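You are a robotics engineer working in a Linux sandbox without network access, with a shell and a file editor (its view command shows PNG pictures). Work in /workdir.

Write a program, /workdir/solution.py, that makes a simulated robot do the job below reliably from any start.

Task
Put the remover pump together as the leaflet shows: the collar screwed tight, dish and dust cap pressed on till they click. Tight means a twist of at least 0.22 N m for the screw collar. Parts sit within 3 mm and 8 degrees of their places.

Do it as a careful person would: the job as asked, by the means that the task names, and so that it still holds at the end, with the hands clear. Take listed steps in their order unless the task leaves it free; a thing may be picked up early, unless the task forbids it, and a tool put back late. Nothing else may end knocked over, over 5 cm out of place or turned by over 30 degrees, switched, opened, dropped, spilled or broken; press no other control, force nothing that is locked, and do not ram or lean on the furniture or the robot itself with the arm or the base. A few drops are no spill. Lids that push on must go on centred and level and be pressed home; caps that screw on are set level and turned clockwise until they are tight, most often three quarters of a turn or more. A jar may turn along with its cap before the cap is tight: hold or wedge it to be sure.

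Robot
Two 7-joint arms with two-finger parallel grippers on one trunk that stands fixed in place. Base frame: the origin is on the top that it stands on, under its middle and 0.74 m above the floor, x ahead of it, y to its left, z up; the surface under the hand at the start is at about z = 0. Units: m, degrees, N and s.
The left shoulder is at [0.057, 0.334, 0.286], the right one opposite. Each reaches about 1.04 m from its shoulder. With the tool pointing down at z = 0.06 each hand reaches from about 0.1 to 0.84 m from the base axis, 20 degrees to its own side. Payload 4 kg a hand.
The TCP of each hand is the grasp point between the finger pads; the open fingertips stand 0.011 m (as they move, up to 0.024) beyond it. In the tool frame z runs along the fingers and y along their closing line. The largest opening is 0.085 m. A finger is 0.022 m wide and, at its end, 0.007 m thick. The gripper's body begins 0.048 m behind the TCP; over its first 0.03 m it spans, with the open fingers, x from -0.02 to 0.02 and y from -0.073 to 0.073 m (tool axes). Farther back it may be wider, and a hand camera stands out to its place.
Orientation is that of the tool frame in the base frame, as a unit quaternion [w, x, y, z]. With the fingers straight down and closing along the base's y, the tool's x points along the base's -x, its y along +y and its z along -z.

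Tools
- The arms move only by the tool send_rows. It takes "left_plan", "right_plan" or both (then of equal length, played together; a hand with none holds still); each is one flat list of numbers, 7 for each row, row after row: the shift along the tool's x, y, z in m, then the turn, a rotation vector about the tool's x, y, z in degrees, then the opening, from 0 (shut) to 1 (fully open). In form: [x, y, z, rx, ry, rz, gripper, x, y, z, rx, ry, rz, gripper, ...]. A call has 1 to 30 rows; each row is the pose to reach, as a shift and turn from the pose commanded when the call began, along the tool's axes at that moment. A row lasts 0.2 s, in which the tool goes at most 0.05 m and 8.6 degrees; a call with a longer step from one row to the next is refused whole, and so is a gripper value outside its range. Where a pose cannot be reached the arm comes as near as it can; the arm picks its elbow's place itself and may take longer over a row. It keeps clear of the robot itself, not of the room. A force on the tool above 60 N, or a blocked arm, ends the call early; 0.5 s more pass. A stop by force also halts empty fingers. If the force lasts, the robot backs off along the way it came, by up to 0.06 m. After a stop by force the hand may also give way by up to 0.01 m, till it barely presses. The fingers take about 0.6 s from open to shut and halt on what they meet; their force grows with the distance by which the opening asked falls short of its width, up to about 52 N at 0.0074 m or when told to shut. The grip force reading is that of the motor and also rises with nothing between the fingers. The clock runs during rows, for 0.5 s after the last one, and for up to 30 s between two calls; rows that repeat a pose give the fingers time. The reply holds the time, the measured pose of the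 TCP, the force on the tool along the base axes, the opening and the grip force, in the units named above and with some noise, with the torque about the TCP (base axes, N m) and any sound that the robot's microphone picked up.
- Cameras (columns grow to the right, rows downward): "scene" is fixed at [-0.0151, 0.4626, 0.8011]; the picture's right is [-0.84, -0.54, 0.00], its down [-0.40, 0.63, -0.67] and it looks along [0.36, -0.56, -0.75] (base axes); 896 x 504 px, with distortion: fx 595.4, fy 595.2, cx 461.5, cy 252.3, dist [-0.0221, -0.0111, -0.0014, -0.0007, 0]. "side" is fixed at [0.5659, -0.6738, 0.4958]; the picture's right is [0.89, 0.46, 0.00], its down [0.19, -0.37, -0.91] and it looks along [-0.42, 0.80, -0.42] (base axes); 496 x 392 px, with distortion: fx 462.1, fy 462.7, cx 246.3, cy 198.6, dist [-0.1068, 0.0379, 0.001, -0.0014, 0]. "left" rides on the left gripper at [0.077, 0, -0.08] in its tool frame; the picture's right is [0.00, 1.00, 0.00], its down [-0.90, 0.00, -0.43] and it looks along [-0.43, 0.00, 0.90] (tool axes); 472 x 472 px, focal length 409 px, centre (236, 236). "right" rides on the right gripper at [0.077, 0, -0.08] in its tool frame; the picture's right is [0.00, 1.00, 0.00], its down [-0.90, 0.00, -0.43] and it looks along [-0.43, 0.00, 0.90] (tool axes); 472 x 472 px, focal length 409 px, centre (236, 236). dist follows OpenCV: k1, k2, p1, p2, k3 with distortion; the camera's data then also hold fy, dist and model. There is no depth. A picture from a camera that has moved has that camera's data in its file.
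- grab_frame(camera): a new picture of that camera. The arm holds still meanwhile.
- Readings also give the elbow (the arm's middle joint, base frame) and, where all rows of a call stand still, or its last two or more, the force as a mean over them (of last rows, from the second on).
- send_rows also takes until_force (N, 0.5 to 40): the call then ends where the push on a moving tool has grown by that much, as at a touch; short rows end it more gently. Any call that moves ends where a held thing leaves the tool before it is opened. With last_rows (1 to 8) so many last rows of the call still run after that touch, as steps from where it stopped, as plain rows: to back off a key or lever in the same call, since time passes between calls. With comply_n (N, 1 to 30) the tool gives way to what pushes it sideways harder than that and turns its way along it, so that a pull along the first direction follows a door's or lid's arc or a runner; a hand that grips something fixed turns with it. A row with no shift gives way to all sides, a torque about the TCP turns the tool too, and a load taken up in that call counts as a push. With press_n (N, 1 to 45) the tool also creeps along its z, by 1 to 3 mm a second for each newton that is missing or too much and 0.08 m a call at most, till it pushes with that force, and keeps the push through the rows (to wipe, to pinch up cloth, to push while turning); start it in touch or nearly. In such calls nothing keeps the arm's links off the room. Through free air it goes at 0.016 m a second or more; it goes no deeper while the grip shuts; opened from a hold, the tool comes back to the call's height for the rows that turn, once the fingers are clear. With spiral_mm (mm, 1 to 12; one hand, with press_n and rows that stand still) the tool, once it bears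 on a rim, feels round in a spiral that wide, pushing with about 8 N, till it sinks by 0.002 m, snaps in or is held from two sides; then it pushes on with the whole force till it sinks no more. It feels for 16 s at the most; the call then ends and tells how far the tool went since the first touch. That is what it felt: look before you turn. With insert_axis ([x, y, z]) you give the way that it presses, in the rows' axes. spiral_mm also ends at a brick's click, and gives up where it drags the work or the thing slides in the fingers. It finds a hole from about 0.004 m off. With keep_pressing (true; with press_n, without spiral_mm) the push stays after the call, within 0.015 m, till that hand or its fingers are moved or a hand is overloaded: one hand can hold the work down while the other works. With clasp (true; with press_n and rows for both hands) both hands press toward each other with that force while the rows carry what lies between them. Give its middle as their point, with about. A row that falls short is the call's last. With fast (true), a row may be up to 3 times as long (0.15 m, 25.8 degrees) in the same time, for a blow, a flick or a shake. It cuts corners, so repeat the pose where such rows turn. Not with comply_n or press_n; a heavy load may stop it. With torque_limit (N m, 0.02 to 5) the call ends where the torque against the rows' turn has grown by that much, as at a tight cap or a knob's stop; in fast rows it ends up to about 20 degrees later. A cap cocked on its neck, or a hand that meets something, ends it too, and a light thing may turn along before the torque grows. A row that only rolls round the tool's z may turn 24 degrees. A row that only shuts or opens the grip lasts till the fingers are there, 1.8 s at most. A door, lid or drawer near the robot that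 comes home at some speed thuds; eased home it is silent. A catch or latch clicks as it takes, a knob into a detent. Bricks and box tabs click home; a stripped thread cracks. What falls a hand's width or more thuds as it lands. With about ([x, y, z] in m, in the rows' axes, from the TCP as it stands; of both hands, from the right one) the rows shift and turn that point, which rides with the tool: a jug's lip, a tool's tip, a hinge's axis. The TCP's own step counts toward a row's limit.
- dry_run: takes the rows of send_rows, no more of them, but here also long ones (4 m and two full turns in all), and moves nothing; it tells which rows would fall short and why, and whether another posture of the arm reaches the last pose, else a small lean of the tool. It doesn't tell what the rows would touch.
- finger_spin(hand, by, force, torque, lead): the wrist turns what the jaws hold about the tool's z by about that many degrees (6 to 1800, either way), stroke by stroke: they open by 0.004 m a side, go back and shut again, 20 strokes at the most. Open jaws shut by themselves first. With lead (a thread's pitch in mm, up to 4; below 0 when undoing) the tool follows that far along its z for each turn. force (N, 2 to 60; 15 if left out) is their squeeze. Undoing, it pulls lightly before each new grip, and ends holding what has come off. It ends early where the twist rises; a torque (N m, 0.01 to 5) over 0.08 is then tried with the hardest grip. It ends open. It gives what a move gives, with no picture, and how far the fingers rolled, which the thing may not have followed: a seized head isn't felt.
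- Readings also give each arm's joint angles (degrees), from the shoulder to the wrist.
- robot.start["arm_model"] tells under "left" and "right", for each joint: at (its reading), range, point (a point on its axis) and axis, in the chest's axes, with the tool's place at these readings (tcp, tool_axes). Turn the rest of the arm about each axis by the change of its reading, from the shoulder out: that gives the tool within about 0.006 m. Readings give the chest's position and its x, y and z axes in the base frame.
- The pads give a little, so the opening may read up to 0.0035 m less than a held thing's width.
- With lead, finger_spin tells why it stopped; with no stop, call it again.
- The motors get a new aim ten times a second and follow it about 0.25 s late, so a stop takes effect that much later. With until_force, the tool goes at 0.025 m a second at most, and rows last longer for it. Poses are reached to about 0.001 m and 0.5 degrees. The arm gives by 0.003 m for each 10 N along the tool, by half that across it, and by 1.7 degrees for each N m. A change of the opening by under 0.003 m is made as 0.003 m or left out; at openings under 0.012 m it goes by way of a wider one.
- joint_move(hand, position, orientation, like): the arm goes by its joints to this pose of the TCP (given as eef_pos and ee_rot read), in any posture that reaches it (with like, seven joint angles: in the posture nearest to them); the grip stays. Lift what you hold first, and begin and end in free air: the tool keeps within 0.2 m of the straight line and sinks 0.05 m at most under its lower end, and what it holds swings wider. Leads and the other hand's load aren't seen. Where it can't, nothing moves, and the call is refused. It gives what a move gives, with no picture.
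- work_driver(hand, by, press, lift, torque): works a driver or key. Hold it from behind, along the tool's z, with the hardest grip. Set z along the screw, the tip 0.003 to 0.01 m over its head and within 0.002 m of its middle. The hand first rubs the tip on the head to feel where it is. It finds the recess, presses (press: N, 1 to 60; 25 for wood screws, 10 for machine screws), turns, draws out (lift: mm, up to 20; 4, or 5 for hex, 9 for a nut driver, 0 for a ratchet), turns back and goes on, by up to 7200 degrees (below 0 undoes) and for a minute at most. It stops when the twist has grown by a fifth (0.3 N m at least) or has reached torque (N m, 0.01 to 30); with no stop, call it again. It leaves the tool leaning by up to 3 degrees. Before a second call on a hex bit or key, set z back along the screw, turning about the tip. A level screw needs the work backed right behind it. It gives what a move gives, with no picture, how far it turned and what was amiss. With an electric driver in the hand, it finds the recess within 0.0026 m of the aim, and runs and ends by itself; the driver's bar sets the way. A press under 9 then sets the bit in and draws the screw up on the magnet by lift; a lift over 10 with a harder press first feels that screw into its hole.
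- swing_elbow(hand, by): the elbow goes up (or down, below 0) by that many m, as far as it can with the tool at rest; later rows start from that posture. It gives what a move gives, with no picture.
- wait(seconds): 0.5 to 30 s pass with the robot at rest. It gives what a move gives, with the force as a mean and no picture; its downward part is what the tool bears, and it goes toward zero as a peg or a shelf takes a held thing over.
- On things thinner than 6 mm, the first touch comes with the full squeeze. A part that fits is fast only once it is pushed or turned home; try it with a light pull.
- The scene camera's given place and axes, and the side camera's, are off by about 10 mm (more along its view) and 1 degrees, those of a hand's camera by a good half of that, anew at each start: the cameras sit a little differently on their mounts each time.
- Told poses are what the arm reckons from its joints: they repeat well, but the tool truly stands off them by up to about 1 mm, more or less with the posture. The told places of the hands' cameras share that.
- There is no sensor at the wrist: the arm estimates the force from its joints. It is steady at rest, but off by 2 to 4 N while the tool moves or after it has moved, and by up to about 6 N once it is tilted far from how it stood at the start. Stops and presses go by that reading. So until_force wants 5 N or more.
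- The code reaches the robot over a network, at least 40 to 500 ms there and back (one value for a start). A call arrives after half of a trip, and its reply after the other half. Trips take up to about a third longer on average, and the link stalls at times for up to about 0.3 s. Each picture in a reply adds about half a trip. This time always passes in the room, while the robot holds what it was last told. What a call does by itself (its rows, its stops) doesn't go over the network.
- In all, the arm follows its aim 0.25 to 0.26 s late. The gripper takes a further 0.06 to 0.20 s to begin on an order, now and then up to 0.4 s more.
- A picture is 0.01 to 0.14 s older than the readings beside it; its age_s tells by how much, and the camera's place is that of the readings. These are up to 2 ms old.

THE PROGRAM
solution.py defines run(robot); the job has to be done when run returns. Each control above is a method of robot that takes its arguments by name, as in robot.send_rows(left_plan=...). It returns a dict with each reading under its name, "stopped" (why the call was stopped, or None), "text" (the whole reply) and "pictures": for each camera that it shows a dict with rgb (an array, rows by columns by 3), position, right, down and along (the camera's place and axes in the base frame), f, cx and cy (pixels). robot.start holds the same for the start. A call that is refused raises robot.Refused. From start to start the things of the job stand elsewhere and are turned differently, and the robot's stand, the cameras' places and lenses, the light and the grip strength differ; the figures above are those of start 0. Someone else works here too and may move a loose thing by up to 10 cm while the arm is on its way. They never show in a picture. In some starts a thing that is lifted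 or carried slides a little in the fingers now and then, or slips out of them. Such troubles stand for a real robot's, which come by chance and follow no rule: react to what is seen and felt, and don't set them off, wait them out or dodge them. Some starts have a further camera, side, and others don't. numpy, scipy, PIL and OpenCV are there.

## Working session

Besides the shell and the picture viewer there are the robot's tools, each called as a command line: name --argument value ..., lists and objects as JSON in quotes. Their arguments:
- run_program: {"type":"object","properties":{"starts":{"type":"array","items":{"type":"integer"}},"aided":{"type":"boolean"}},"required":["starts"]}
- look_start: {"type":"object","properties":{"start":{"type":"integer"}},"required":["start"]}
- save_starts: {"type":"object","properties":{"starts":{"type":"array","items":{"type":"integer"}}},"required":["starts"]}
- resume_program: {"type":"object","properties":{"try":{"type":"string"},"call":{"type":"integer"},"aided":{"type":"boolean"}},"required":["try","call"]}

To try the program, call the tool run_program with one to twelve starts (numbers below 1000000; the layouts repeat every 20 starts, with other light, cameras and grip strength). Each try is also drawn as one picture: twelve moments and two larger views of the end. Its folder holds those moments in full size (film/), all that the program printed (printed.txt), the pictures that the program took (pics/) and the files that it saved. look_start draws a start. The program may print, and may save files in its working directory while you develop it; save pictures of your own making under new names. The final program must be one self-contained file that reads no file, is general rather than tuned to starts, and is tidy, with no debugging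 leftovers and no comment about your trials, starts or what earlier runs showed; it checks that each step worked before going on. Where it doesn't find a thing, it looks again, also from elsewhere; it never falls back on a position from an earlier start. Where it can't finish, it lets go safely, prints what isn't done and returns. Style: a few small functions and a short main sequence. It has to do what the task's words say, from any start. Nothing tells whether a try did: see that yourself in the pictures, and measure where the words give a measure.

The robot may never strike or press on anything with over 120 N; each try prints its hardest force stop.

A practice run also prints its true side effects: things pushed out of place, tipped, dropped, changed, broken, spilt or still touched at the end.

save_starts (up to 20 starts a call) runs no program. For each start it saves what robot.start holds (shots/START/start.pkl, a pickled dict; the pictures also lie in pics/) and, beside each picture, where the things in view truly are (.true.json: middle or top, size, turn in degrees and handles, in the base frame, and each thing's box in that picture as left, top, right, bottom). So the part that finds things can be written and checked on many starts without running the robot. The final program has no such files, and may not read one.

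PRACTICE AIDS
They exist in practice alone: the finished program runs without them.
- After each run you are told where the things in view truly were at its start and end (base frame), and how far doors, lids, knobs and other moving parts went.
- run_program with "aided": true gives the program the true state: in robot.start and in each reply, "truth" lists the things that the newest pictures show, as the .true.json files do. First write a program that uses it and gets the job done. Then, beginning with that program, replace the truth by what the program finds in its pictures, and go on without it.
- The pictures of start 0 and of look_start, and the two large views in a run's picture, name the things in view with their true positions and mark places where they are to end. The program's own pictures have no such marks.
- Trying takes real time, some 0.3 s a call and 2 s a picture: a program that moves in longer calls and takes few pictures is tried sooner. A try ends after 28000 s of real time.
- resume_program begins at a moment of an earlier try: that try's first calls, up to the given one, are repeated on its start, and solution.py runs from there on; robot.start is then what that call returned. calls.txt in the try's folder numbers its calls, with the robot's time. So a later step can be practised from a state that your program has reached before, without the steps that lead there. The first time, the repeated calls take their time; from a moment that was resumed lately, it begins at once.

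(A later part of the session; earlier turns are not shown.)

```bash
cd /workdir && cat src/g_steps.py src/z_main.py
```

```text
# ---------------------------------------------------------------- taking a part

def grasps(part, hand, grips):
    """The ways in which a hand could take a part where it is now."""
    axis = part.pose[:3, 2]
    pose = frame(part.pose[:3, 3]) @ turn(Z * bearing(axis)) @ turn(Y * angle(axis, Z))
    ends = [pose, reversed_pose(part.shape, pose)] if part.shape in (SEAL, SPRING) else [pose]
    for grip, lean, sign in itertools.product(grips, range(-36, 37, 12), (1, -1)):
        pads = frame(np.array([0, grip.offset, grip.height]) * MM) @ turn(Y * (180 + sign * grip.pitch + lean))
        held = inverse(pads @ frame(Z * (grip.depth * MM - fingertip(grip.width * MM))))
        opening = grip.width * MM + part.slack
        if (sign > 0 or grip.pitch == 90) and gaps(inverse(held), opening, part.shape.skin).min() > .6 * MM:
            for end, roll in itertools.product(ends, range(0, 360, 15)):
                cost = (lean / 15) ** 2 + 6 * part.grips.index(grip)
                yield Option(cost, hand, end @ turn(Z * roll) @ inverse(held), opening, grip, held)


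def sound(hand):
    """Feel for the floor along the tool, and come down again to just above it."""
    start = hand.aim
    hand.feel(start @ frame(Z * 5 * MM))
    depth = min((inverse(start) @ hand.pose)[2, 3] - .9 * MM, 1.5 * MM)
    hand.move(start @ frame(Z * (depth - 8 * MM)), start @ frame(Z * depth), stride=3 * MM)


def take(scene, part, option, back):
    """Come in along the tool, correcting the grasp by two looks, and close the fingers on the part."""
    hand, hover, views = option.hand, option.tool @ frame(-Z * back), []
    hand.opening, width, grasp = option.opening, option.grip.width * MM, inverse(part.pose) @ option.tool
    scene.travel(hand, hover)
    try:
        for distance in (.045, 0):
            views, before = views + [hand.look()], part.pose
            if not scene.measure(part, views[-1:]):
                raise Mishap("it is not where it was")
            shift = np.linalg.norm(middle(part.shape, part.pose) - middle(part.shape, before))
            if part in scene.things() and (shift > 8 * MM or angle(part.pose[:3, 2], before[:3, 2]) > 12):
                raise Mishap("it lies otherwise than it seemed")
            if len(views) > 1 and shift < 5 * MM:
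                part.pose = fit([(part.shape, part.pose, part.freedom(part.pose))], views)[0]
            goal = part.pose @ grasp
            goal = frame(Z * scene.dip(goal, option.opening, width)) @ goal @ frame(-Z * distance)
            if not hand.move(goal, stride=5 * MM, until_force=9) and np.linalg.norm((hand.pose - goal)[:3, 3]) > 3 * MM:
                raise Mishap("something is in the way")
        if part.shape is SEAL:
            hand.threaded = True
            sound(hand)
        hand.set_jaws(width - part.squeeze)
        if abs(hand.width - width) > 2.5 * MM:
            hand.set_jaws(option.opening)
            part.pose = None
            raise Mishap("the fingers missed it")
    except Mishap:
        part.failed_grasps.append(option.tool)
        hand.move(hover)
        raise
    held = inverse(hand.pose) @ part.pose @ grasp @ option.held
    held[1, 3] = option.held[1, 3]
    hand.load, hand.grip, hand.missed, part.handled = part, option.grip, False, True
    hand.held = frame(held[:3, 3]) @ swing(held[:3, 2], held[:3, 2] * (1, 0, 1)) @ frame(axes=held[:3, :3])


def ways_out(scene, part, length):
    """Level shifts of a part, and how much each would leave it nearer to the things around it than the best one."""
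    points, tree, ways = part.points(), cKDTree(scene.obstacles(part)), circle(length, 0, length / 4)
    room = np.array([np.mean([np.log(tree.query(points + way * k)[0]) for k in (.3, .6, 1)]) for way in ways])
    return ways, room.max() - room


def drag_clear(scene, part):
    """Draw the part into the open under the shut fingertips."""
    points, obstacles, (ways, nearness) = part.points(), scene.obstacles(part), ways_out(scene, part, .045)
    spot, way = points.mean(0), ways[nearness.argmin()]
    top = points[np.hypot(*(points - spot)[:, :2].T) < .012, 2].max(initial=spot[2])
    options = [Option(0, hand, downward([*spot[:2], top + fingertip(0)], yaw), 0)
               for hand in scene.hands for yaw in range(0, 360, 15)]
    _, hand, tool, hand.opening, _, _ = scene.best(options, np.vstack([obstacles, obstacles - way]), .1)
    scene.travel(hand, frame(Z * .02) @ tool)
    hand.feel(frame(-Z * .01) @ tool)
    hand.send([frame(way * max(share, 0)) @ hand.aim for share in np.linspace(-.3, 1, 24)], press_n=7)


def shove_clear(scene, ring):
    """Push a ring into the open with the side of the shut fingers, downhill if it leans."""
    points, options = ring.points(), []
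    spot = points.mean(0) * (1, 1, 0)
    for way, nearness in zip(*ways_out(scene, ring, .034)):
        rim = points[np.argsort(points @ way)[:6], 2].mean()
        height = max(rim - 2 * MM, *scene.floor(np.vstack([points - way / 2, points]))) + fingertip(0)
        options += [Option(30 * nearness + 3 * (points[:, 2].max() - rim) / MM, hand, downward(spot - way + Z * height, yaw), 0)
                    for hand in scene.hands for yaw in bearing(way) + np.arange(0, 360, 90)]
    _, hand, tool, hand.opening, _, _ = scene.best(options, scene.obstacles(ring), .1)
    scene.travel(hand, frame(Z * .015) @ tool)
    if not hand.feel(tool):
        hand.feel(frame(1.15 * (spot - tool[:3, 3] * (1, 1, 0))) @ tool)


def best_grasp(scene, part):
    """The best way for either hand to take a part from where it lies, or None."""
    options = []
    for option in (option for hand in scene.hands for option in grasps(part, hand, part.grips) if option.tool[2, 2] < -.75):
        dip = scene.dip(option.tool, option.opening, option.grip.width * MM) / (option.grip.depth * MM)
        repeats = sum(np.linalg.norm((option.tool - tool)[:3, 2:] * (.04, 1)) < 9 * MM for tool in part.failed_grasps)
        slant = angle(option.tool[:3, 2], -Z)
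        drawbacks = 20 * dip ** 2 + 2 * repeats ** 3 + (slant / 25) ** 2 + (option.hand is not scene.hand) / 2
        if dip < .6:
            options.append(option._replace(cost=option.cost + drawbacks))
    with contextlib.suppress(Mishap):
        return scene.best(options, scene.obstacles(part), .13)


def pick(scene, part):
    """Take a part and lift it gently. One that lies awkwardly on the floor is only moved clear."""
    low, stubborn = part.points()[:, 2].min() < .03, part.shape is SEAL and len(part.failed_grasps) > is_flat(part.pose)
    option = None if low and stubborn else best_grasp(scene, part)
    if low and (option is None or gaps(option.tool, option.opening, scene.obstacles(part)).min() < -3 * MM * part.drags):
        part.drags, part.failed_grasps = part.drags + 1, []
        (shove_clear if part.shape is SEAL else drag_clear)(scene, part)
        part.pose = None
        raise Mishap("it lay awkwardly, and was moved clear")
    if option is None:
        raise Mishap("no hand can reach it")
    take(scene, part, option, .13)
    option.hand.move(frame(Z * .012) @ option.hand.aim, stride=2 * MM)


def go_over_free_spot(scene, leans=(0,)):
    """Go to where the board has room for the tool at these leans. Gives those poses, with the fingertips on the board."""
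    hand, obstacles, options = scene.hand, scene.obstacles(), []
    spots, tip = carry(scene.board.pose, block((-50, -200, 10), (50, 200, 10), 25)), frame(Z * fingertip(hand.width))
    sways, tall = [tip @ turn(Y * lean) @ inverse(tip) for lean in leans], obstacles[obstacles[:, 2] > .035][::5]
    for (spot, room), yaw in itertools.product(zip(spots, cKDTree(obstacles).query(spots + Z * .01)[0] + MM), range(0, 360, 45)):
        tool = downward(spot, yaw) @ inverse(tip)
        cost = max(hand.strain(tool @ sway) + .05 / max(gaps(tool @ sway, .02, tall).min(), MM) for sway in sways)
        options.append(Option(cost + .2 / room, hand, tool, hand.width + .02))
    tool = scene.best(options, obstacles, .13).tool
    scene.travel(hand, frame(Z * .11) @ tool)
    return [tool @ sway for sway in sways]


def put_down(scene):
    """Lay the held part on a free spot of the board."""
    hand, [tool] = scene.hand, go_over_free_spot(scene)
    hand.feel(frame(-Z * 3 * MM) @ tool)
    hand.load.pose = None
    hand.load = None
    hand.set_jaws(hand.width + .015)
    hand.go(frame(Z * .11) @ tool)


def wipe_off(scene):
    """Rock the fingertips on a free spot of the board, which strips off a ring that clings to one of them."""
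    hand = scene.hand
    for tool in go_over_free_spot(scene, (20, -20)):
        hand.move(frame(Z * .012) @ tool)
        hand.set_jaws(.018)
        hand.feel(tool)
        hand.move(frame(Z * .012) @ tool)
    hand.threaded = False


def hold_out(scene, giver, taker):
    """Hold the load out with its top towards the other hand; higher where level hands would bring the elbows down."""
    pitch, options = angle(giver.held[:3, 2], -Z), []
    heights = (.2, .28) if pitch < 135 else (.38, .44)
    for x, z, yaw, share in itertools.product((.3, .37), heights, range(60, 121, 15), (.45, .55)):
        towards = frame([x, 0, z]) @ turn(Z * taker.side * yaw) @ turn(Y * pitch * share)
        strain = min(taker.strain(towards @ turn(Y * 180) @ frame(-Z * .06) @ turn(Z * yaw)) for yaw in (0, 180))
        for roll in (0, 180):
            tool = towards @ turn(Z * roll) @ frame(axes=giver.held[:3, :3].T)
            if tool[1, 2] * taker.side > 0 and tool[2, 2] < .3:
                options.append(Option(strain + 8 * z, giver, tool, giver.width))
    scene.travel(giver, scene.best(options, scene.obstacles(), 0).tool)


def hand_over(scene, part):
    """Pass the part to the other hand, which takes it from its top."""
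    giver, taker = scene.hands[::scene.hand.side]
    try:
        hold_out(scene, giver, taker)
        part.pose = giver.pose @ giver.held
        obstacles = np.vstack([scene.obstacles(), carry(giver.pose, gripper_points(giver.width, 5))])
        take(scene, part, scene.best(list(grasps(part, taker, part.grips[:1])), obstacles, .09), .09)
    except Mishap:
        scene.park(taker)
        if giver.load:
            put_down(scene)
        raise
    giver.load = None
    giver.set_jaws(giver.width + .02)
    giver.move(giver.aim @ frame(-Z * .07))
    scene.use(taker)


def fetch(scene, part):
    """Get the part into a hand that holds it from its top."""
    if scene.hand.load is not part:
        if part.pose is None:
            raise Mishap("it is not to be seen")
        pick(scene, part)
    if scene.hand.grip.pitch:
        hand_over(scene, part)


# ---------------------------------------------------------------- putting it on the bottle

def sight(scene, part, guesses, freedom, views):
    """Measure the bottle and a part on or over it in the same pictures. Gives the part's pose, or None if it is not there."""
    bottle, shape, stack = scene.bottle, part.shape, scene.stack(but=part)
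    found = [fit([(stack, bottle.pose, play(3, .3, 0)), (shape, guess, freedom)], views, CLOSE_UP) for guess in guesses]
    proofs = [evidence((shape, pose), (stack, base), views) - .1 * (k > 0) for k, (base, pose) in enumerate(found)]
    bottle.pose, pose = found[np.argmax(proofs)]
    if part.colour in (dark, glinting):
        there = colour_share(shape, pose, views, part.colour, [(stack, bottle.pose)]) > (.4 if part.colour is dark else .15)
    else:
        there = max(proofs) > 0
    if agreement(stack, bottle.pose, views, [(shape, pose)]) < (bottle.sure / 2 if there and part.height else bottle.sure):
        bottle.pose = None
        raise Mishap("the bottle is not where it was")
    return pose if there else None


def over_bottle(scene, height):
    """The tool pose that holds the load upright at a height on the bottle's axis."""
    hand = scene.hand
    return upright(hand.aim @ hand.held, carry(scene.bottle.pose, Z * height)) @ inverse(hand.held)


def line_up(scene, part):
    """Carry the held part to just above the bottle and centre it there by sight."""
    hand, entry, centre = scene.hand, scene.bottle.shape.height + 8 * MM, scene.bottle.pose[:3, 3]
    options = [Option(0, hand, frame(centre) @ turn(Z * yaw) @ frame(-centre) @ over_bottle(scene, entry), hand.width)
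               for yaw in range(0, 360, 15)]
    scene.travel(hand, scene.best(options, scene.obstacles(scene.bottle), 0).tool)
    slides = [frame(Z * (.018 + down)) @ turn(Y * tilt) @ frame(-Z * .018) for down in (0, .005) for tilt in (0, -10, 10)]
    for look in range(4):
        guesses = [hand.pose @ slide @ hand.held for slide in slides[:1 if look else None]]
        pose = sight(scene, part, guesses, play(1.5, 1.5, 3), [hand.look()])
        if pose is None:
            put_down(scene)
            raise Mishap("it has shifted in the fingers")
        hand.held = inverse(hand.pose) @ pose
        goal = over_bottle(scene, entry)
        miss = np.linalg.norm((goal - hand.pose)[:2, 3]) / MM + angle(pose[:3, 2], Z) / 2
        hand.go(goal)
        if miss < 1.5:
            break


def lower(scene, part):
    """Lower the held part till it lands. Where it meets an edge instead, feel for the way in close by."""
    hand, above, goal = scene.hand, scene.hand.aim, over_bottle(scene, part.lands - 6 * MM)
    for k, aside in enumerate([np.zeros(3), *circle(.9 * MM, 0, 1)[[0, 3, 6, 1, 4, 7, 2, 5]]]):
        if k:
            hand.go(frame([*(goal[:2, 3] + aside[:2]), hand.pose[2, 3] + 4 * MM], goal[:3, :3]))
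        touched = hand.feel(frame(aside) @ goal)
        if not touched and part.shape is not SPRING:
            scene.parts[scene.parts.index(part) - 1].checked = False
            break
        if (hand.pose @ hand.held - scene.bottle.pose)[2, 3] < part.lands + 2.5 * MM:
            return
    hand.go(above)
    if hand.missed:
        put_down(scene)
    hand.missed = True
    raise Mishap("it did not land on its seat")


def unthread(scene, ring):
    """Draw the finger out of the ring on the bottle. Where either comes along, set it down and rock the finger free."""
    hand, base = scene.hand, scene.bottle.pose
    things = [(BOTTLE, base, play(4, .5, 2)), (ring.shape, base @ frame(Z * ring.lands), play(4, 1, 3))]
    down, tip = hand.aim, frame(Z * fingertip(hand.width))
    for lean in (12, -12, 16, -16):
        before = hand.look()
        hand.move(frame(Z * 7 * MM) @ down, stride=2 * MM)
        after = hand.look()
        rise = after.pose @ inverse(before.pose)
        if all(agreement(shape, rise @ pose, [after]) < agreement(shape, pose, [after]) + .05
               for (shape, _, _), pose in zip(things, fit(things, [before], CLOSE_UP))):
            return
        hand.feel(down)
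        hand.move(down @ tip @ turn(Y * lean) @ inverse(tip), down, stride=MM)


def set_on(scene, part):
    """Put the held part on, press it if it clicks on, and let go."""
    hand = scene.hand
    hand.snapped = False
    with contextlib.suppress(Slip):
        lower(scene, part)
    if hand.load and part.push and not hand.snapped:
        hand.press(part.push)
        hand.ease()
        if not hand.snapped:
            hand.send([frame(Z * 2.5 * MM) @ hand.aim] * 2)
    hand.load, part.height = None, part.lands
    hand.set_jaws(hand.width + part.slack)
    part.fast = hand.snapped and part.push > 0
    if hand.threaded:
        unthread(scene, part)


def tips_over_bottle(scene, height, opening, yaw=None):
    """The pose of the upright tool with its fingertips at a height on the bottle's axis."""
    yaw = scene.hand.posture(scene.hand.aim)[1] if yaw is None else yaw
    return downward(carry(scene.bottle.pose, Z * (height + fingertip(opening))), yaw)


def locate_on_bottle(scene, part, heights, views):
    """Note how high the part sits. One that is askew or gone counts as loose again."""
    scene.bottle.pose = fit([(scene.stack(), scene.bottle.pose, play(6, 0, 0))], views, (30, 12, 5, 3))[0]
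    part.pose = sight(scene, part, [scene.bottle.pose @ frame(Z * height) for height in heights], play(1, 2, 3), views)
    part.height = None
    if part.pose is not None:
        place = carry(inverse(scene.bottle.pose), part.pose[:3, 3])
        if np.hypot(*place[:2]) < 2.5 * MM and angle(part.pose[:3, 2], Z) < 6 and place[2] < part.lands + 2.5 * MM:
            part.height = place[2]
    scene.bottle.shape = scene.stack()
    if part.height is None:
        raise Mishap("it does not sit on the bottle")


def go_over_bottle(scene):
    options = [Option(2 * (hand is not scene.hand), hand, tips_over_bottle(scene, .15, FULL_WIDTH, yaw), FULL_WIDTH)
               for hand in scene.hands for yaw in range(0, 360, 30)]
    option = scene.best(options, scene.obstacles(), 0)
    scene.travel(option.hand, option.tool)


def inspect(scene, part):
    """Look at the part on the bottle from the side and from above."""
    hand, views = scene.hand, []
    above = tips_over_bottle(scene, max(scene.stack().height, part.lands + part.shape.height) + .02, hand.opening)
    hand.go(frame(Z * (above - hand.aim)[2, 3]) @ hand.aim)
    hand.opening = max(hand.opening, .05)
    for goal in (above, above @ frame(-X * .06)):
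        hand.go(goal)
        views.append(hand.look())
    locate_on_bottle(scene, part, sorted({part.height, part.seat}), views)
    part.checked, hand.threaded = True, False


def push_home(scene, part):
    """Press on the part's rim with both fingertips, harder till it clicks or has proved to be down on its seat."""
    hand, top = scene.hand, part.height + part.shape.height
    hand.opening, hand.snapped = 2 * part.shape.radius - 9 * MM, False
    hand.go(tips_over_bottle(scene, top + .02, hand.opening))
    hand.feel(tips_over_bottle(scene, top - 5 * MM, hand.opening))
    for force in (25, 45):
        if not hand.snapped:
            hand.press(force)
    if part.pushes and not hand.snapped:
        hand.send([frame(-Z * 3 * MM) @ hand.aim] * 3)
    hand.ease()
    hand.move(frame(Z * .01) @ hand.aim)
    part.pushes += 1
    part.fast |= hand.snapped or not part.push or part.pushes > 2 and part.height < part.seat + MM


def screw_tight(scene, part):
    """Turn the collar down stroke by stroke, then tighten it while a hard push keeps the bottle from turning."""
    hand, pitch = scene.hand, 3 * MM
    hand.opening = .062
    for _ in range(10):
        _, yaw, wound = hand.posture(hand.aim)
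        hand.go(tips_over_bottle(scene, part.height + .0218, .041))
        hand.roll(wound - 125, 20)
        locate_on_bottle(scene, part, [part.height], [hand.look()])
        hand.go(tips_over_bottle(scene, part.height + .0218, .041))
        hand.set_jaws(.03)
        left = (part.height - part.seat) / pitch * 360
        if left > 140:
            hand.press(20)
            hand.roll(min(left - 70, 250), 15, press_n=20)
            part.height -= min(left - 70, 250) / 360 * pitch
        else:
            part.fast = tighten(hand)
        hand.ease()
        hand.set_jaws(.062)
        if part.fast:
            return


def tighten(hand):
    """Turn on in short steps till the twist has been high twice running."""
    hand.press(44)
    idle, high = hand.reading("moment")[2], 0
    for _ in range(8):
        hand.roll(30, 5, press_n=44, torque_limit=.45)
        tripped = "torque" in str(hand.readings["stopped"])
        high = high + 1 if tripped or hand.reading("moment")[2] - idle > .32 else 0
        if high == 2:
            return True
        if tripped:
            hand.press(44)
    return False


# ---------------------------------------------------------------- the job

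def pump_parts():
    """The parts in the leaflet's order."""
    return [
        Part("seal", SEAL, dark, (0, 18, 40), [Grip(0, 3, 10, 2.5, 13.2)],
             lands=80, seat=78, squeeze=3, slack=8, finish=push_home),
        Part("barrel", BARREL, plain, (72, 80, 92), [Grip(0, 84, 20), Grip(90, 60, 20, 8), Grip(90, 26, 5, 4)],
             lands=7, seat=7),
        Part("spring", SPRING, glinting, (0, 90), [Grip(0, 23, 13.3), Grip(90, 4, 13.3)],
             lands=83.5, seat=56, sure=.12),
        Part("plunger", PLUNGER, blue, (0, 97), [Grip(0, 25, 8), Grip(90, 4.6, 14.2, 4.5)],
             lands=84, seat=84),
        Part("collar", COLLAR, pink, (0, 18, 90, 107, 180), [Grip(0, 13, 47), Grip(90, 5, 47, 8), Grip(180, 7, 47)],
             lands=75.5, seat=66.5, squeeze=8, finish=screw_tight),
        Part("dish", DISH, plain, (0, 22, 180), [Grip(0, 10, 39), Grip(180, 4, 39)],
             lands=109.5, seat=107.5, squeeze=8, push=24, finish=push_home),
        Part("cap", CAP, plain, (0, 16, 90, 180), [Grip(0, 27, 48), Grip(90, 6, 48, 8), Grip(180, 10, 48)],
             lands=89, seat=87, squeeze=8, push=24, finish=push_home),
    ]


def recover(scene):
    """Find out afresh how things stand. A hand with a load only looks for the bottle, or takes up a new posture."""
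    if any(hand.threaded and not hand.load for hand in scene.hands):
        wipe_off(scene)
    scene.use(next((hand for hand in scene.hands if hand.load), None))
    bottle = scene.bottle
    if scene.hand is None:
        scene.survey()
    elif bottle.pose is None:
        scene.search(bottle, scene.overhead(scene.hand, [(.3, .22), (.34, .13), (.3, .04)]))
        if bottle.pose is None:
            put_down(scene)
    elif not scene.hand.missed:
        scene.park(scene.hand)
    if bottle.pose is None:
        raise Mishap("the bottle is not to be seen")


def advance(scene, part):
    """Take the next step with a part, and look at what came of it."""
    if scene.hand.load not in (None, part):
        put_down(scene)
    scene.limber_up()
    if part.height is None:
        fetch(scene, part)
        scene.limber_up()
        line_up(scene, part)
        set_on(scene, part)
    else:
        go_over_bottle(scene)
        if part.checked:
            part.checked = False
            part.finish(scene, part)
    inspect(scene, part)


def assemble(scene, troubles):
    """Work on the first part that is not home, till all are or one has taken too many tries."""
    unsure = True
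    while (part := next((part for part in scene.parts if not part.is_home()), None)) and part.tries < 24:
        part.tries += 1
        try:
            if unsure:
                recover(scene)
            unsure = False
            advance(scene, part)
        except troubles as trouble:
            print(f"Trouble with the {part.name}: {trouble}")
            unsure = True


def run(robot):
    scene, troubles = Scene(robot, pump_parts()), (Mishap, robot.Refused)
    for hand in scene.hands:
        hand.unfold()
    assemble(scene, troubles)
    with contextlib.suppress(*troubles):
        if scene.hand.load:
            put_down(scene)
    with contextlib.suppress(*troubles):
        scene.use(None)
    left = [part.name for part in scene.parts if not part.is_home()]
    print("Not done: " + ", ".join(left) if left else "The pump is assembled.")
```

run_program --starts '[360,361,362,363,364,365,366,367,368,369]'

```text
start 360: the program ran to its end; ended at 493 s after 292 calls; force stops 0; side effects: none; picture: runs/060_start360/film.png
truly, at the start (base frame, m): neck seal middle [0.236, 0.081, 0.02], turned -83.0 degrees; pump barrel middle [0.25, 0.212, 0.019], turned 69.0 degrees; coil spring middle [0.274, -0.05, 0.024], turned 60.0 degrees; pump plunger middle [0.226, 0.16, 0.026], turned -83.0 degrees; screw collar middle [0.381, 0.103, 0.021], turned 92.0 degrees; pump dish middle [0.256, 0.0, 0.018], turned 13.0 degrees; dust cap middle [0.309, -0.107, 0.03], turned 167.0 degrees; wrapping paper pack middle [0.522, 0.458, 0.016], turned -80.0 degrees; remover pump leaflet middle [0.538, 0.005, 0.133], turned -82.0 degrees; pump bottle middle [0.326, 0.001, 0.051], turned -83.0 degrees; ribbon reel middle [0.618, -0.286,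 0.015], turned 7.0 degrees; small work board middle [0.286, -0.004, 0.037], turned -83.0 degrees
truly, at the end (base frame, m): neck seal middle [0.33, 0.009, 0.09], turned -84.0 degrees; pump barrel middle [0.33, 0.008, 0.06], turned -173.0 degrees; coil spring middle [0.329, 0.008, 0.08], turned 47.0 degrees; pump plunger middle [0.329, 0.008, 0.11], turned -91.0 degrees; screw collar middle [0.33, 0.008, 0.092], turned 75.0 degrees; pump dish middle [0.329, 0.008, 0.125], turned 9.0 degrees; dust cap middle [0.33, 0.008, 0.117], turned 166.0 degrees; purple shorts middle [0.204, 0.539, 0.038], its own corners (two of the hem, then the upper outer ends) [[0.199, 0.493, 0.005], [0.328, 0.518, 0.005], [0.313, 0.621, 0.01], [0.163, 0.628, 0.006]], the middle of its top edge [0.277, 0.568, 0.005], 18% lying open; washing tub middle [0.224, 0.548, 0.043], turned 7.0 degrees; hand towel middle [0.379, -0.893, 0.15], its own corners [[0.28, -1.124, 0.142], [0.288, -1.122, 0.148], [0.293, -1.124, 0.154], [0.284, -1.107, 0.16]], 26% lying open; wrapping paper pack middle [0.522, 0.458, 0.016], turned -80.0 degrees
[292] The pump is assembled.

start 361: the program ran to its end; ended at 520 s after 295 calls; force stops 0; side effects: none; picture: runs/060_start361/film.png
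truly, at the start (base frame, m): neck seal middle [0.243, 0.163, 0.02], turned -84.0 degrees; pump barrel middle [0.405, 0.122, 0.015], turned 47.0 degrees; coil spring middle [0.297, 0.127, 0.024], turned -141.0 degrees; pump plunger middle [0.27, 0.345, 0.016], turned 125.0 degrees; screw collar middle [0.412, -0.034, 0.02], turned -146.0 degrees; pump dish middle [0.259, -0.016, 0.018], turned -84.0 degrees; dust cap middle [0.328, -0.04, 0.03], turned -23.0 degrees; remover pump leaflet middle [0.56, 0.106, 0.133], turned -84.0 degrees; pump bottle middle [0.332, 0.082, 0.051], turned -84.0 degrees; wrapping paper pack middle [0.536, 0.535, 0.016], turned -81.0 degrees; small work board middle [0.292, 0.078, 0.037], turned -84.0 degrees; ribbon reel middle [0.619, -0.21, 0.015], turned 6.0 degrees
truly, at the end (base frame, m): neck seal middle [0.337, 0.092, 0.09], turned -98.0 degrees; pump barrel middle [0.336, 0.091, 0.06], turned 179.0 degrees; coil spring middle [0.336, 0.091, 0.08], turned -158.0 degrees; pump plunger middle [0.336, 0.092, 0.11], turned 107.0 degrees; screw collar middle [0.336, 0.092, 0.092], turned -172.0 degrees; pump dish middle [0.336, 0.092, 0.125], turned -83.0 degrees; dust cap middle [0.336, 0.092, 0.117], turned -23.0 degrees; hand towel middle [0.37, -0.814, 0.15], its own corners [[0.267, -1.042, 0.142], [0.275, -1.04, 0.148], [0.28, -1.043, 0.154], [0.271, -1.025, 0.16]], 26% lying open; purple shorts middle [0.219, 0.622, 0.038], its own corners (two of the hem, then the upper outer ends) [[0.214, 0.575, 0.005], [0.343, 0.598, 0.005], [0.33, 0.702, 0.01], [0.18, 0.712, 0.006]], the middle of its top edge [0.292, 0.65, 0.005], 18% lying open; washing tub middle [0.239, 0.63, 0.043], turned 6.0 degrees; wrapping paper pack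 middle [0.536, 0.535, 0.016], turned -81.0 degrees
[295] The pump is assembled.

start 362: the program ran to its end; ended at 621 s after 358 calls; force stops 0; side effects: none; picture: runs/060_start362/film.png
truly, at the start (base frame, m): neck seal middle [0.277, 0.102, 0.02], turned -90.0 degrees; pump barrel middle [0.439, 0.015, 0.011], turned -146.0 degrees; coil spring middle [0.304, 0.158, 0.024], turned -167.0 degrees; pump plunger middle [0.299, 0.236, 0.026], turned -6.0 degrees; screw collar middle [0.433, 0.137, 0.015], turned -6.0 degrees; pump dish middle [0.276, -0.078, 0.018], turned -90.0 degrees; dust cap middle [0.333, -0.159, 0.03], turned 48.0 degrees; remover pump leaflet middle [0.579, 0.005, 0.133], turned -91.0 degrees; pump bottle middle [0.358, 0.012, 0.051], turned -90.0 degrees; small work board middle [0.318, 0.012, 0.037], turned -90.0 degrees; wrapping paper pack middle [0.605, 0.444, 0.016], turned -87.0 degrees; ribbon reel middle [0.615, -0.306, 0.015], turned 0.0 degrees; washing tub middle [0.319, 0.567, 0.043], turned 0.0 degrees
truly, at the end (base frame, m): neck seal middle [0.365, 0.019, 0.09], turned -89.0 degrees; pump barrel middle [0.365, 0.019, 0.06], turned 174.0 degrees; coil spring middle [0.364, 0.018, 0.08], turned -160.0 degrees; pump plunger middle [0.365, 0.019, 0.11], turned -19.0 degrees; screw collar middle [0.364, 0.019, 0.092], turned -22.0 degrees; pump dish middle [0.365, 0.019, 0.125], turned -98.0 degrees; dust cap middle [0.364, 0.019, 0.117], turned 48.0 degrees; washing tub middle [0.319, 0.567, 0.043], turned 0.0 degrees; hand towel middle [0.308, -0.883, 0.15], its own corners [[0.184, -1.1, 0.142], [0.192, -1.099, 0.148], [0.197, -1.102, 0.154], [0.189, -1.084, 0.16]], 26% lying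 open
[137] Trouble with the plunger: it slipped out of the fingers
[161] Trouble with the plunger: it lay awkwardly, and was moved clear
[320] Trouble with the cap: it is not where it was
[358] The pump is assembled.

start 363: the program ran to its end; ended at 508 s after 304 calls; force stops 0; side effects: none; picture: runs/060_start363/film.png
truly, at the start (base frame, m): neck seal middle [0.257, 0.152, 0.02], turned -84.0 degrees; pump barrel middle [0.402, -0.085, 0.021], turned 14.0 degrees; coil spring middle [0.277, 0.112, 0.024], turned 43.0 degrees; pump plunger middle [0.378, 0.326, 0.016], turned 50.0 degrees; screw collar middle [0.433, -0.017, 0.015], turned 54.0 degrees; pump dish middle [0.286, 0.007, 0.018], turned -111.0 degrees; dust cap middle [0.31, -0.064, 0.03], turned -70.0 degrees; pump bottle middle [0.346, 0.071, 0.051], turned -84.0 degrees; remover pump leaflet middle [0.569, 0.071, 0.133], turned -83.0 degrees; small work board middle [0.306, 0.067, 0.037], turned -84.0 degrees; wrapping paper pack middle [0.548, 0.525, 0.016], turned -81.0 degrees; ribbon reel middle [0.634, -0.22, 0.015], turned 6.0 degrees
truly, at the end (base frame, m): neck seal middle [0.354, 0.072, 0.09], turned -97.0 degrees; pump barrel middle [0.354, 0.072, 0.06], turned -152.0 degrees; coil spring middle [0.354, 0.073, 0.08], turned 36.0 degrees; pump plunger middle [0.354, 0.072, 0.11], turned 22.0 degrees; screw collar middle [0.354, 0.072, 0.092], turned 35.0 degrees; pump dish middle [0.354, 0.072, 0.125], turned -112.0 degrees; dust cap middle [0.354, 0.072, 0.117], turned -70.0 degrees; hand towel middle [0.387, -0.824, 0.15], its own corners [[0.285, -1.053, 0.142], [0.294, -1.051, 0.148], [0.299, -1.054, 0.154], [0.289, -1.036, 0.16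]], 26% lying open; purple shorts middle [0.231, 0.61, 0.038], its own corners (two of the hem, then the upper outer ends) [[0.226, 0.564, 0.005], [0.355, 0.587, 0.005], [0.341, 0.691, 0.01], [0.191, 0.7, 0.006]], the middle of its top edge [0.304, 0.639, 0.005], 18% lying open; washing tub middle [0.251, 0.619, 0.043], turned 6.0 degrees; wrapping paper pack middle [0.548, 0.525, 0.016], turned -81.0 degrees
[304] The pump is assembled.

start 364: the program ran to its end; ended at 477 s after 292 calls; force stops 0; side effects: none; picture: runs/060_start364/film.png
truly, at the start (base frame, m): neck seal middle [0.284, 0.041, 0.02], turned -92.0 degrees; pump barrel middle [0.377, -0.207, 0.021], turned -24.0 degrees; coil spring middle [0.431, -0.006, 0.014], turned -41.0 degrees; pump plunger middle [0.287, -0.168, 0.026], turned -94.0 degrees; screw collar middle [0.366, 0.085, 0.025], turned 101.0 degrees; pump dish middle [0.29, -0.041, 0.018], turned 64.0 degrees; dust cap middle [0.446, -0.097, 0.02], turned 161.0 degrees; remover pump leaflet middle [0.591, -0.058, 0.133], turned -92.0 degrees; pump bottle middle [0.361, -0.052, 0.051], turned -92.0 degrees; small work board middle [0.321, -0.05, 0.037], turned -92.0 degrees; ribbon reel middle [0.607, -0.379, 0.015], turned -2.0 degrees
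truly, at the end (base frame, m): neck seal middle [0.371, -0.058, 0.09], turned -95.0 degrees; pump barrel middle [0.371, -0.058, 0.06], turned -141.0 degrees; coil spring middle [0.371, -0.058, 0.08], turned -78.0 degrees; pump plunger middle [0.371, -0.058, 0.11], turned -108.0 degrees; screw collar middle [0.37, -0.058, 0.092], turned 81.0 degrees; pump dish middle [0.371, -0.058, 0.125], turned 63.0 degrees; dust cap middle [0.37, -0.058, 0.117], turned 161.0 degrees; purple shorts middle [0.322, 0.498, 0.038], its own corners (two of the hem, then the upper outer ends) [[0.31, 0.453, 0.005], [0.441, 0.459, 0.005], [0.442, 0.563, 0.01], [0.295, 0.593, 0.006]], the middle of its top edge [0.398, 0.517, 0.005], 18% lying open; washing tub middle [0.343, 0.504, 0.043], turned -2.0 degrees; hand towel middle [0.28, -0.944, 0.15], its own corners [[0.147, -1.157, 0.142], [0.155, -1.156, 0.148], [0.16, -1.159, 0.154], [0.153, -1.141, 0.16]], 26% lying open; ribbon reel middle [0.563, -0.508, 0.015], turned -2.0 degrees
[292] The pump is assembled.

start 365: the program ran to its end; ended at 508 s after 292 calls; force stops 0; side effects: none; picture: runs/060_start365/film.png
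truly, at the start (base frame, m): neck seal middle [0.202, 0.08, 0.02], turned -93.0 degrees; pump barrel middle [0.249, 0.175, 0.024], turned -105.0 degrees; coil spring middle [0.354, 0.07, 0.014], turned 99.0 degrees; pump plunger middle [0.325, 0.248, 0.016], turned 72.0 degrees; screw collar middle [0.217, -0.107, 0.025], turned 51.0 degrees; pump dish middle [0.186, -0.202, 0.018], turned -70.0 degrees; dust cap middle [0.259, -0.209, 0.03], turned 148.0 degrees; remover pump leaflet middle [0.494, 0.001, 0.133], turned -95.0 degrees; ribbon reel middle [0.513, -0.349, 0.015], turned -3.0 degrees; pump bottle middle [0.277, -0.015, 0.051], turned -93.0 degrees; ribbon reel middle [0.466, -0.476, 0.015], turned -3.0 degrees; small work board middle [0.237, -0.012, 0.037], turned -93.0 degrees; wrapping paper pack middle [0.551, 0.4, 0.016], turned -90.0 degrees
truly, at the end (base frame, m): neck seal middle [0.284, -0.016, 0.09], turned -98.0 degrees; pump barrel middle [0.284, -0.015, 0.06], turned 149.0 degrees; coil spring middle [0.285, -0.015, 0.08], turned 117.0 degrees; pump plunger middle [0.284, -0.016, 0.11], turned 65.0 degrees; screw collar middle [0.284, -0.016, 0.092], turned 36.0 degrees; pump dish middle [0.284, -0.016, 0.125], turned -74.0 degrees; dust cap middle [0.284, -0.016, 0.117], turned 148.0 degrees; purple shorts middle [0.253, 0.536, 0.038], its own corners (two of the hem, then the upper outer ends) [[0.24, 0.492, 0.005], [0.371, 0.493, 0.005], [0.374, 0.598, 0.01], [0.228, 0.631, 0.006]], the middle of its top edge [0.329, 0.552, 0.005], 18% lying open; washing tub middle [0.274, 0.541, 0.043], turned -3.0 degrees; hand towel middle [0.171, -0.905, 0.15], its own corners [[0.033, -1.114, 0.142], [0.041, -1.113, 0.148], [0.046, -1.116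, 0.154], [0.04, -1.098, 0.16]], 26% lying open; ribbon reel middle [0.466, -0.476, 0.015], turned -3.0 degrees
[292] The pump is assembled.

start 366: the program ran to its end; ended at 598 s after 346 calls; force stops 0; side effects: none; picture: runs/060_start366/film.png
truly, at the start (base frame, m): neck seal middle [0.214, 0.128, 0.02], turned -97.0 degrees; pump barrel middle [0.379, 0.064, 0.011], turned -111.0 degrees; coil spring middle [0.347, 0.029, 0.006], turned -97.0 degrees; pump plunger middle [0.24, 0.246, 0.026], turned 104.0 degrees; screw collar middle [0.375, 0.139, 0.015], turned -138.0 degrees; pump dish middle [0.19, -0.05, 0.018], turned -97.0 degrees; dust cap middle [0.215, -0.173, 0.03], turned -118.0 degrees; remover pump leaflet middle [0.51, 0.002, 0.133], turned -97.0 degrees; pump bottle middle [0.282, 0.029, 0.051], turned -97.0 degrees; small work board middle [0.243, 0.034, 0.037], turned -97.0 degrees; wrapping paper pack middle [0.582, 0.426, 0.016], turned -94.0 degrees
truly, at the end (base frame, m): neck seal middle [0.286, 0.035, 0.09], turned -100.0 degrees; pump barrel middle [0.287, 0.036, 0.06], turned -171.0 degrees; coil spring middle [0.286, 0.037, 0.08], turned -129.0 degrees; pump plunger middle [0.287, 0.036, 0.11], turned 102.0 degrees; screw collar middle [0.286, 0.036, 0.092], turned -152.0 degrees; pump dish middle [0.287, 0.036, 0.125], turned -104.0 degrees; dust cap middle [0.286, 0.036, 0.117], turned -117.0 degrees; purple shorts middle [0.293, 0.581, 0.038], its own corners (two of the hem, then the upper outer ends) [[0.277, 0.537, 0.005], [0.408, 0.53, 0.005], [0.419, 0.634, 0.01], [0.275, 0.677, 0.006]], the middle of its top edge [0.371, 0.592, 0.005], 18% lying open; washing tub middle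 [0.315, 0.585, 0.043], turned -7.0 degrees; hand towel middle [0.12, -0.852, 0.15], its own corners [[-0.032, -1.052, 0.142], [-0.023, -1.052, 0.148], [-0.019, -1.055, 0.154], [-0.024, -1.036, 0.16]], 26% lying open; ribbon reel middle [0.441, -0.443, 0.015], turned -7.0 degrees
[151] Trouble with the spring: it did not land on its seat
[346] The pump is assembled.

start 367: the program ran to its end; ended at 574 s after 331 calls; force stops 0; side effects: none; picture: runs/060_start367/film.png
truly, at the start (base frame, m): neck seal middle [0.232, 0.141, 0.02], turned -89.0 degrees; pump barrel middle [0.394, 0.228, 0.015], turned 60.0 degrees; coil spring middle [0.356, 0.136, 0.024], turned -123.0 degrees; pump plunger middle [0.235, 0.079, 0.026], turned 78.0 degrees; screw collar middle [0.353, -0.029, 0.025], turned 39.0 degrees; pump dish middle [0.24, 0.025, 0.018], turned 29.0 degrees; dust cap middle [0.271, -0.163, 0.03], turned -104.0 degrees; ribbon reel middle [0.572, -0.265, 0.015], turned 1.0 degrees; remover pump leaflet middle [0.543, 0.055, 0.133], turned -89.0 degrees; pump bottle middle [0.313, 0.052, 0.051], turned -89.0 degrees; ribbon reel middle [0.534, -0.396, 0.015], turned 1.0 degrees; small work board middle [0.273, 0.051, 0.037], turned -89.0 degrees; wrapping paper pack middle [0.558, 0.485, 0.016], turned -86.0 degrees
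truly, at the end (base frame, m): neck seal middle [0.321, 0.043, 0.09], turned -95.0 degrees; pump barrel middle [0.321, 0.043, 0.06], turned -128.0 degrees; coil spring middle [0.321, 0.043, 0.08], turned -140.0 degrees; pump plunger middle [0.321, 0.042, 0.11], turned 66.0 degrees; screw collar middle [0.32, 0.042, 0.092], turned 21.0 degrees; pump dish middle [0.321, 0.042, 0.125], turned 24.0 degrees; dust cap middle [0.32, 0.042, 0.117], turned -108.0 degrees; hand towel middle [0.269, -0.843, 0.15], its own corners [[0.145, -1.062, 0.142], [0.154, -1.06, 0.148], [0.159, -1.063, 0.154], [0.151, -1.045, 0.16]], 26% lying open; purple shorts middle [0.251, 0.6, 0.038], its own corners (two of the hem, then the upper outer ends) [[0.241, 0.554, 0.005], [0.371, 0.565, 0.005], [0.368, 0.669, 0.01], [0.22, 0.693, 0.006]], the middle of its top edge [0.326, 0.621, 0.005], 18% lying open; washing tub middle [0.272, 0.606, 0.043], turned 1.0 degrees; wrapping paper pack middle [0.558, 0.485, 0.016], turned -86.0 degrees
[236] Trouble with the dish: it is not where it was
[331] The pump is assembled.

start 368: the program ran to its end; ended at 609 s after 339 calls; force stops 0; side effects: none; picture: runs/060_start368/film.png
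truly, at the start (base frame, m): neck seal middle [0.197, 0.15, 0.02], turned -96.0 degrees; pump barrel middle [0.278, 0.266, 0.02], turned -69.0 degrees; coil spring middle [0.281, 0.197, 0.024], turned 40.0 degrees; pump plunger middle [0.226, 0.315, 0.006], turned -174.0 degrees; screw collar middle [0.249, -0.015, 0.025], turned 171.0 degrees; pump dish middle [0.212, -0.195, 0.008], turned 2.0 degrees; dust cap middle [0.201, -0.082, 0.03], turned -118.0 degrees; remover pump leaflet middle [0.457, 0.016, 0.133], turned -99.0 degrees; pump bottle middle [0.267, 0.052, 0.051], turned -96.0 degrees; small work board middle [0.227, 0.056, 0.037], turned -96.0 degrees; wrapping paper pack middle [0.563, 0.452, 0.016], turned -93.0 degrees; ribbon reel middle [0.485, -0.294, 0.015], turned -6.0 degrees; purple shorts middle [0.272, 0.603, 0.038], its own corners (two of the hem, then the upper outer ends) [[0.256, 0.56, 0.005], [0.387, 0.554, 0.005], [0.397, 0.658, 0.01], [0.252, 0.7, 0.006]], the middle of its top edge [0.349, 0.615, 0.005], 18% lying open
truly, at the end (base frame, m): neck seal middle [0.264, 0.057, 0.09], turned -99.0 degrees; pump barrel middle [0.264, 0.058, 0.06], turned -129.0 degrees; coil spring middle [0.264, 0.058, 0.08], turned 39.0 degrees; pump plunger middle [0.264, 0.058, 0.11], turned 118.0 degrees; screw collar middle [0.264, 0.058, 0.092], turned 153.0 degrees; pump dish middle [0.264, 0.058, 0.125], turned 3.0 degrees; dust cap middle [0.264, 0.058, 0.117], turned -115.0 degrees; purple shorts middle [0.272, 0.603, 0.038], its own corners (two of the hem, then the upper outer ends) [[0.256, 0.56, 0.005], [0.387, 0.554, 0.005], [0.397, 0.658, 0.01], [0.252, 0.7, 0.006]], the middle of its top edge [0.349, 0.615, 0.005], 18% lying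 open; washing tub middle [0.293, 0.608, 0.043], turned -6.0 degrees; hand towel middle [0.114, -0.831, 0.15], its own corners [[-0.035, -1.033, 0.142], [-0.026, -1.032, 0.148], [-0.022, -1.036, 0.154], [-0.027, -1.017, 0.16]], 26% lying open; ribbon reel middle [0.431, -0.419, 0.015], turned -6.0 degrees; wrapping paper pack middle [0.563, 0.452, 0.016], turned -93.0 degrees
[272] Trouble with the cap: it is not where it was
[339] The pump is assembled.

start 369: the program ran to its end; ended at 519 s after 282 calls; force stops 0; side effects: none; picture: runs/060_start369/film.png
truly, at the start (base frame, m): neck seal middle [0.233, 0.039, 0.02], turned -89.0 degrees; pump barrel middle [0.343, 0.126, 0.021], turned 3.0 degrees; coil spring middle [0.401, -0.022, 0.014], turned -75.0 degrees; pump plunger middle [0.262, 0.211, 0.016], turned 55.0 degrees; screw collar middle [0.395, -0.164, 0.015], turned -141.0 degrees; pump dish middle [0.272, -0.296, 0.012], turned -110.0 degrees; dust cap middle [0.252, -0.18, 0.03], turned 146.0 degrees; remover pump leaflet middle [0.544, -0.048, 0.133], turned -89.0 degrees; ribbon reel middle [0.573, -0.367, 0.015], turned 1.0 degrees; pump bottle middle [0.314, -0.05, 0.051], turned -89.0 degrees; ribbon reel middle [0.534, -0.498, 0.015], turned 1.0 degrees; small work board middle [0.274, -0.05, 0.037], turned -89.0 degrees; wrapping paper pack middle [0.56, 0.383, 0.016], turned -86.0 degrees
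truly, at the end (base frame, m): neck seal middle [0.318, -0.043, 0.09], turned -102.0 degrees; pump barrel middle [0.318, -0.044, 0.06], turned 174.0 degrees; coil spring middle [0.319, -0.044, 0.08], turned -84.0 degrees; pump plunger middle [0.318, -0.044, 0.11], turned 61.0 degrees; screw collar middle [0.318, -0.043, 0.092], turned -157.0 degrees; pump dish middle [0.318, -0.044, 0.125], turned -107.0 degrees; dust cap middle [0.318, -0.043, 0.117], turned 148.0 degrees; purple shorts middle [0.253, 0.498, 0.038], its own corners (two of the hem, then the upper outer ends) [[0.243, 0.453, 0.005], [0.374, 0.463, 0.005], [0.371, 0.567, 0.01], [0.222, 0.591, 0.006]], the middle of its top edge [0.329, 0.519, 0.005], 18% lying open; washing tub middle [0.274, 0.505, 0.043], turned 1.0 degrees; hand towel middle [0.268, -0.945, 0.15], its own corners [[0.144, -1.163, 0.142], [0.153, -1.162, 0.148], [0.157, -1.165, 0.154], [0.15, -1.146, 0.16]], 26% lying open; ribbon reel middle [0.534, -0.498, 0.015], turned 1.0 degrees
[282] The pump is assembled.
```

```bash
cd /workdir && for d in runs/060_*; do echo "== $d"; grep -E "## (travel|unthread)" $d/trace.txt | cut -c1-80 | tr '\n' ';'; echo; done; ls runs/060_start360; sed -n 1,5p runs/060_start360/trace.txt | cut -c1-300
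```

```text
== runs/060_start360
## travel line_up gap 9.1;## unthread bottle z 16.1 agr 0.24;## unthread bottle z 10.3 agr 0.37;## unthread seal z 95.9 agr 0.17;## unthread seal z 90.0 agr 0.29;## travel line_up gap 17.7;## travel go_over_bottle gap 15.6;
== runs/060_start361
## travel line_up gap 8.3;## unthread bottle z 16.5 agr 0.26;## unthread bottle z 10.1 agr 0.51;## unthread seal z 96.5 agr 0.16;## unthread seal z 90.1 agr 0.47;## travel line_up gap 18.7;## travel go_over_bottle gap 15.5;
== runs/060_start362
## travel line_up gap 8.2;## unthread bottle z 17.6 agr 0.30;## unthread bottle z 10.3 agr 0.57;## unthread seal z 97.3 agr 0.16;## unthread seal z 90.0 agr 0.60;## travel line_up gap 17.9;## travel go_over_bottle gap 16.6;
== runs/060_start363
## travel line_up gap 8.3;## unthread bottle z 17.2 agr 0.31;## unthread bottle z 10.2 agr 0.51;## unthread seal z 96.8 agr 0.18;## unthread seal z 89.8 agr 0.64;## travel line_up gap 17.8;## travel go_over_bottle gap 17.4;
== runs/060_start364
## travel line_up gap 8.6;## unthread bottle z 17.3 agr 0.32;## unthread bottle z 10.3 agr 0.56;## unthread seal z 96.9 agr 0.19;## unthread seal z 89.9 agr 0.59;## travel line_up gap 17.4;## travel go_over_bottle gap 16.8;
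== runs/060_start365
## travel line_up gap 9.4;## unthread bottle z 16.6 agr 0.20;## unthread bottle z 10.4 agr 0.31;## unthread seal z 96.7 agr 0.19;## unthread seal z 90.5 agr 0.18;## travel line_up gap 17.6;
== runs/060_start366
## travel line_up gap 8.3;## unthread bottle z 17.8 agr 0.31;## unthread bottle z 10.4 agr 0.54;## unthread seal z 97.5 agr 0.26;## unthread seal z 90.1 agr 0.52;## travel line_up gap 18.7;## travel go_over_bottle gap 16.8;
== runs/060_start367
## travel line_up gap 9.2;## unthread bottle z 15.6 agr 0.34;## unthread bottle z 9.9 agr 0.17;## unthread bottle z 12.9 agr 0.20;## unthread bottle z 10.0 agr 0.25;## unthread seal z 92.9 agr 0.19;## unthread seal z 90.0 agr 0.20;## travel line_up gap 18.3;## travel go_over_bottle gap 16.6;## travel go_over_bottle gap 15.2;
== runs/060_start368
## travel line_up gap 8.8;## unthread bottle z 16.4 agr 0.22;## unthread bottle z 10.4 agr 0.20;## unthread seal z 96.5 agr 0.58;## unthread seal z 90.6 agr 0.25;## unthread bottle z 17.0 agr 0.27;## unthread bottle z 10.4 agr 0.47;## unthread seal z 97.0 agr 0.18;## unthread seal z 90.4 agr 0.55;## travel line_up gap 18.4;## travel go_over_bottle gap 15.4;
== runs/060_start369
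## travel line_up gap 8.1;## unthread bottle z 15.9 agr 0.24;## unthread bottle z 10.4 agr 0.39;## unthread seal z 95.9 agr 0.18;## unthread seal z 90.3 agr 0.29;## travel line_up gap 17.0;
calls.txt
film
film.png
fits.pkl
log.pkl
o032_seal.jpg
o034_seal.jpg
o042_seal.jpg
o044_seal.jpg
o046_seal.jpg
o057_seal.jpg
o072_seal.jpg
o076_barrel.jpg
o078_barrel.jpg
o087_barrel.jpg
o089_barrel.jpg
o097_barrel.jpg
o106_barrel.jpg
o109_spring.jpg
o111_spring.jpg
o117_spring.jpg
o125_spring.jpg
o129_plunger.jpg
o131_plunger.jpg
o137_plunger.jpg
o145_plunger.jpg
o149_collar.jpg
o151_collar.jpg
o157_collar.jpg
o159_collar.jpg
o168_collar.jpg
o173_collar.jpg
o183_collar.jpg
o193_collar.jpg
o203_collar.jpg
o213_collar.jpg
o228_collar.jpg
o231_dish.jpg
o233_dish.jpg
o239_dish.jpg
o250_dish.jpg
o253_cap.jpg
o255_cap.jpg
o261_cap.jpg
o274_cap.jpg
o287_cap.jpg
pics
printed.txt
solution.py
trace.txt
1 l t=1.3 p=[518.9 287.2 370.0] F=[-1.5 -0.2 1.5] M=[0.2 0.1 -0.12] w=85.3/0.2   q=[-29 33 -67 68 30 96 149]
2 l t=6.1 p=[299.8 620.0 339.7] F=[-1.2 1.7 1.9] M=[-0.01 -0.18 0.03] w=85.3/0.1   q=[-50 9 0 90 0 80 70]
3 l t=6.9 p=[300.0 619.7 340.2] F=[0.1 1.7 0.2] M=[-0.08 0.13 0.09] w=85.3/0.2   q=[-50 8 0 90 0 80 70]
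4 r t=7.6 p=[425.5 -174.3 370.0] F=[1.4 -0.1 -2.9] M=[0.02 0.19 0.06] w=85.3/0.1   q=[-7 15 -40 81 10 87 147]
5 r t=12.2 p=[299.5 -620.5 340.0] F=[1.3 1.2 -0.8] M=[-0.11 0.11 0.09] w=85.3/0.0   q=[-49 9 1 90 0 80 71]
```

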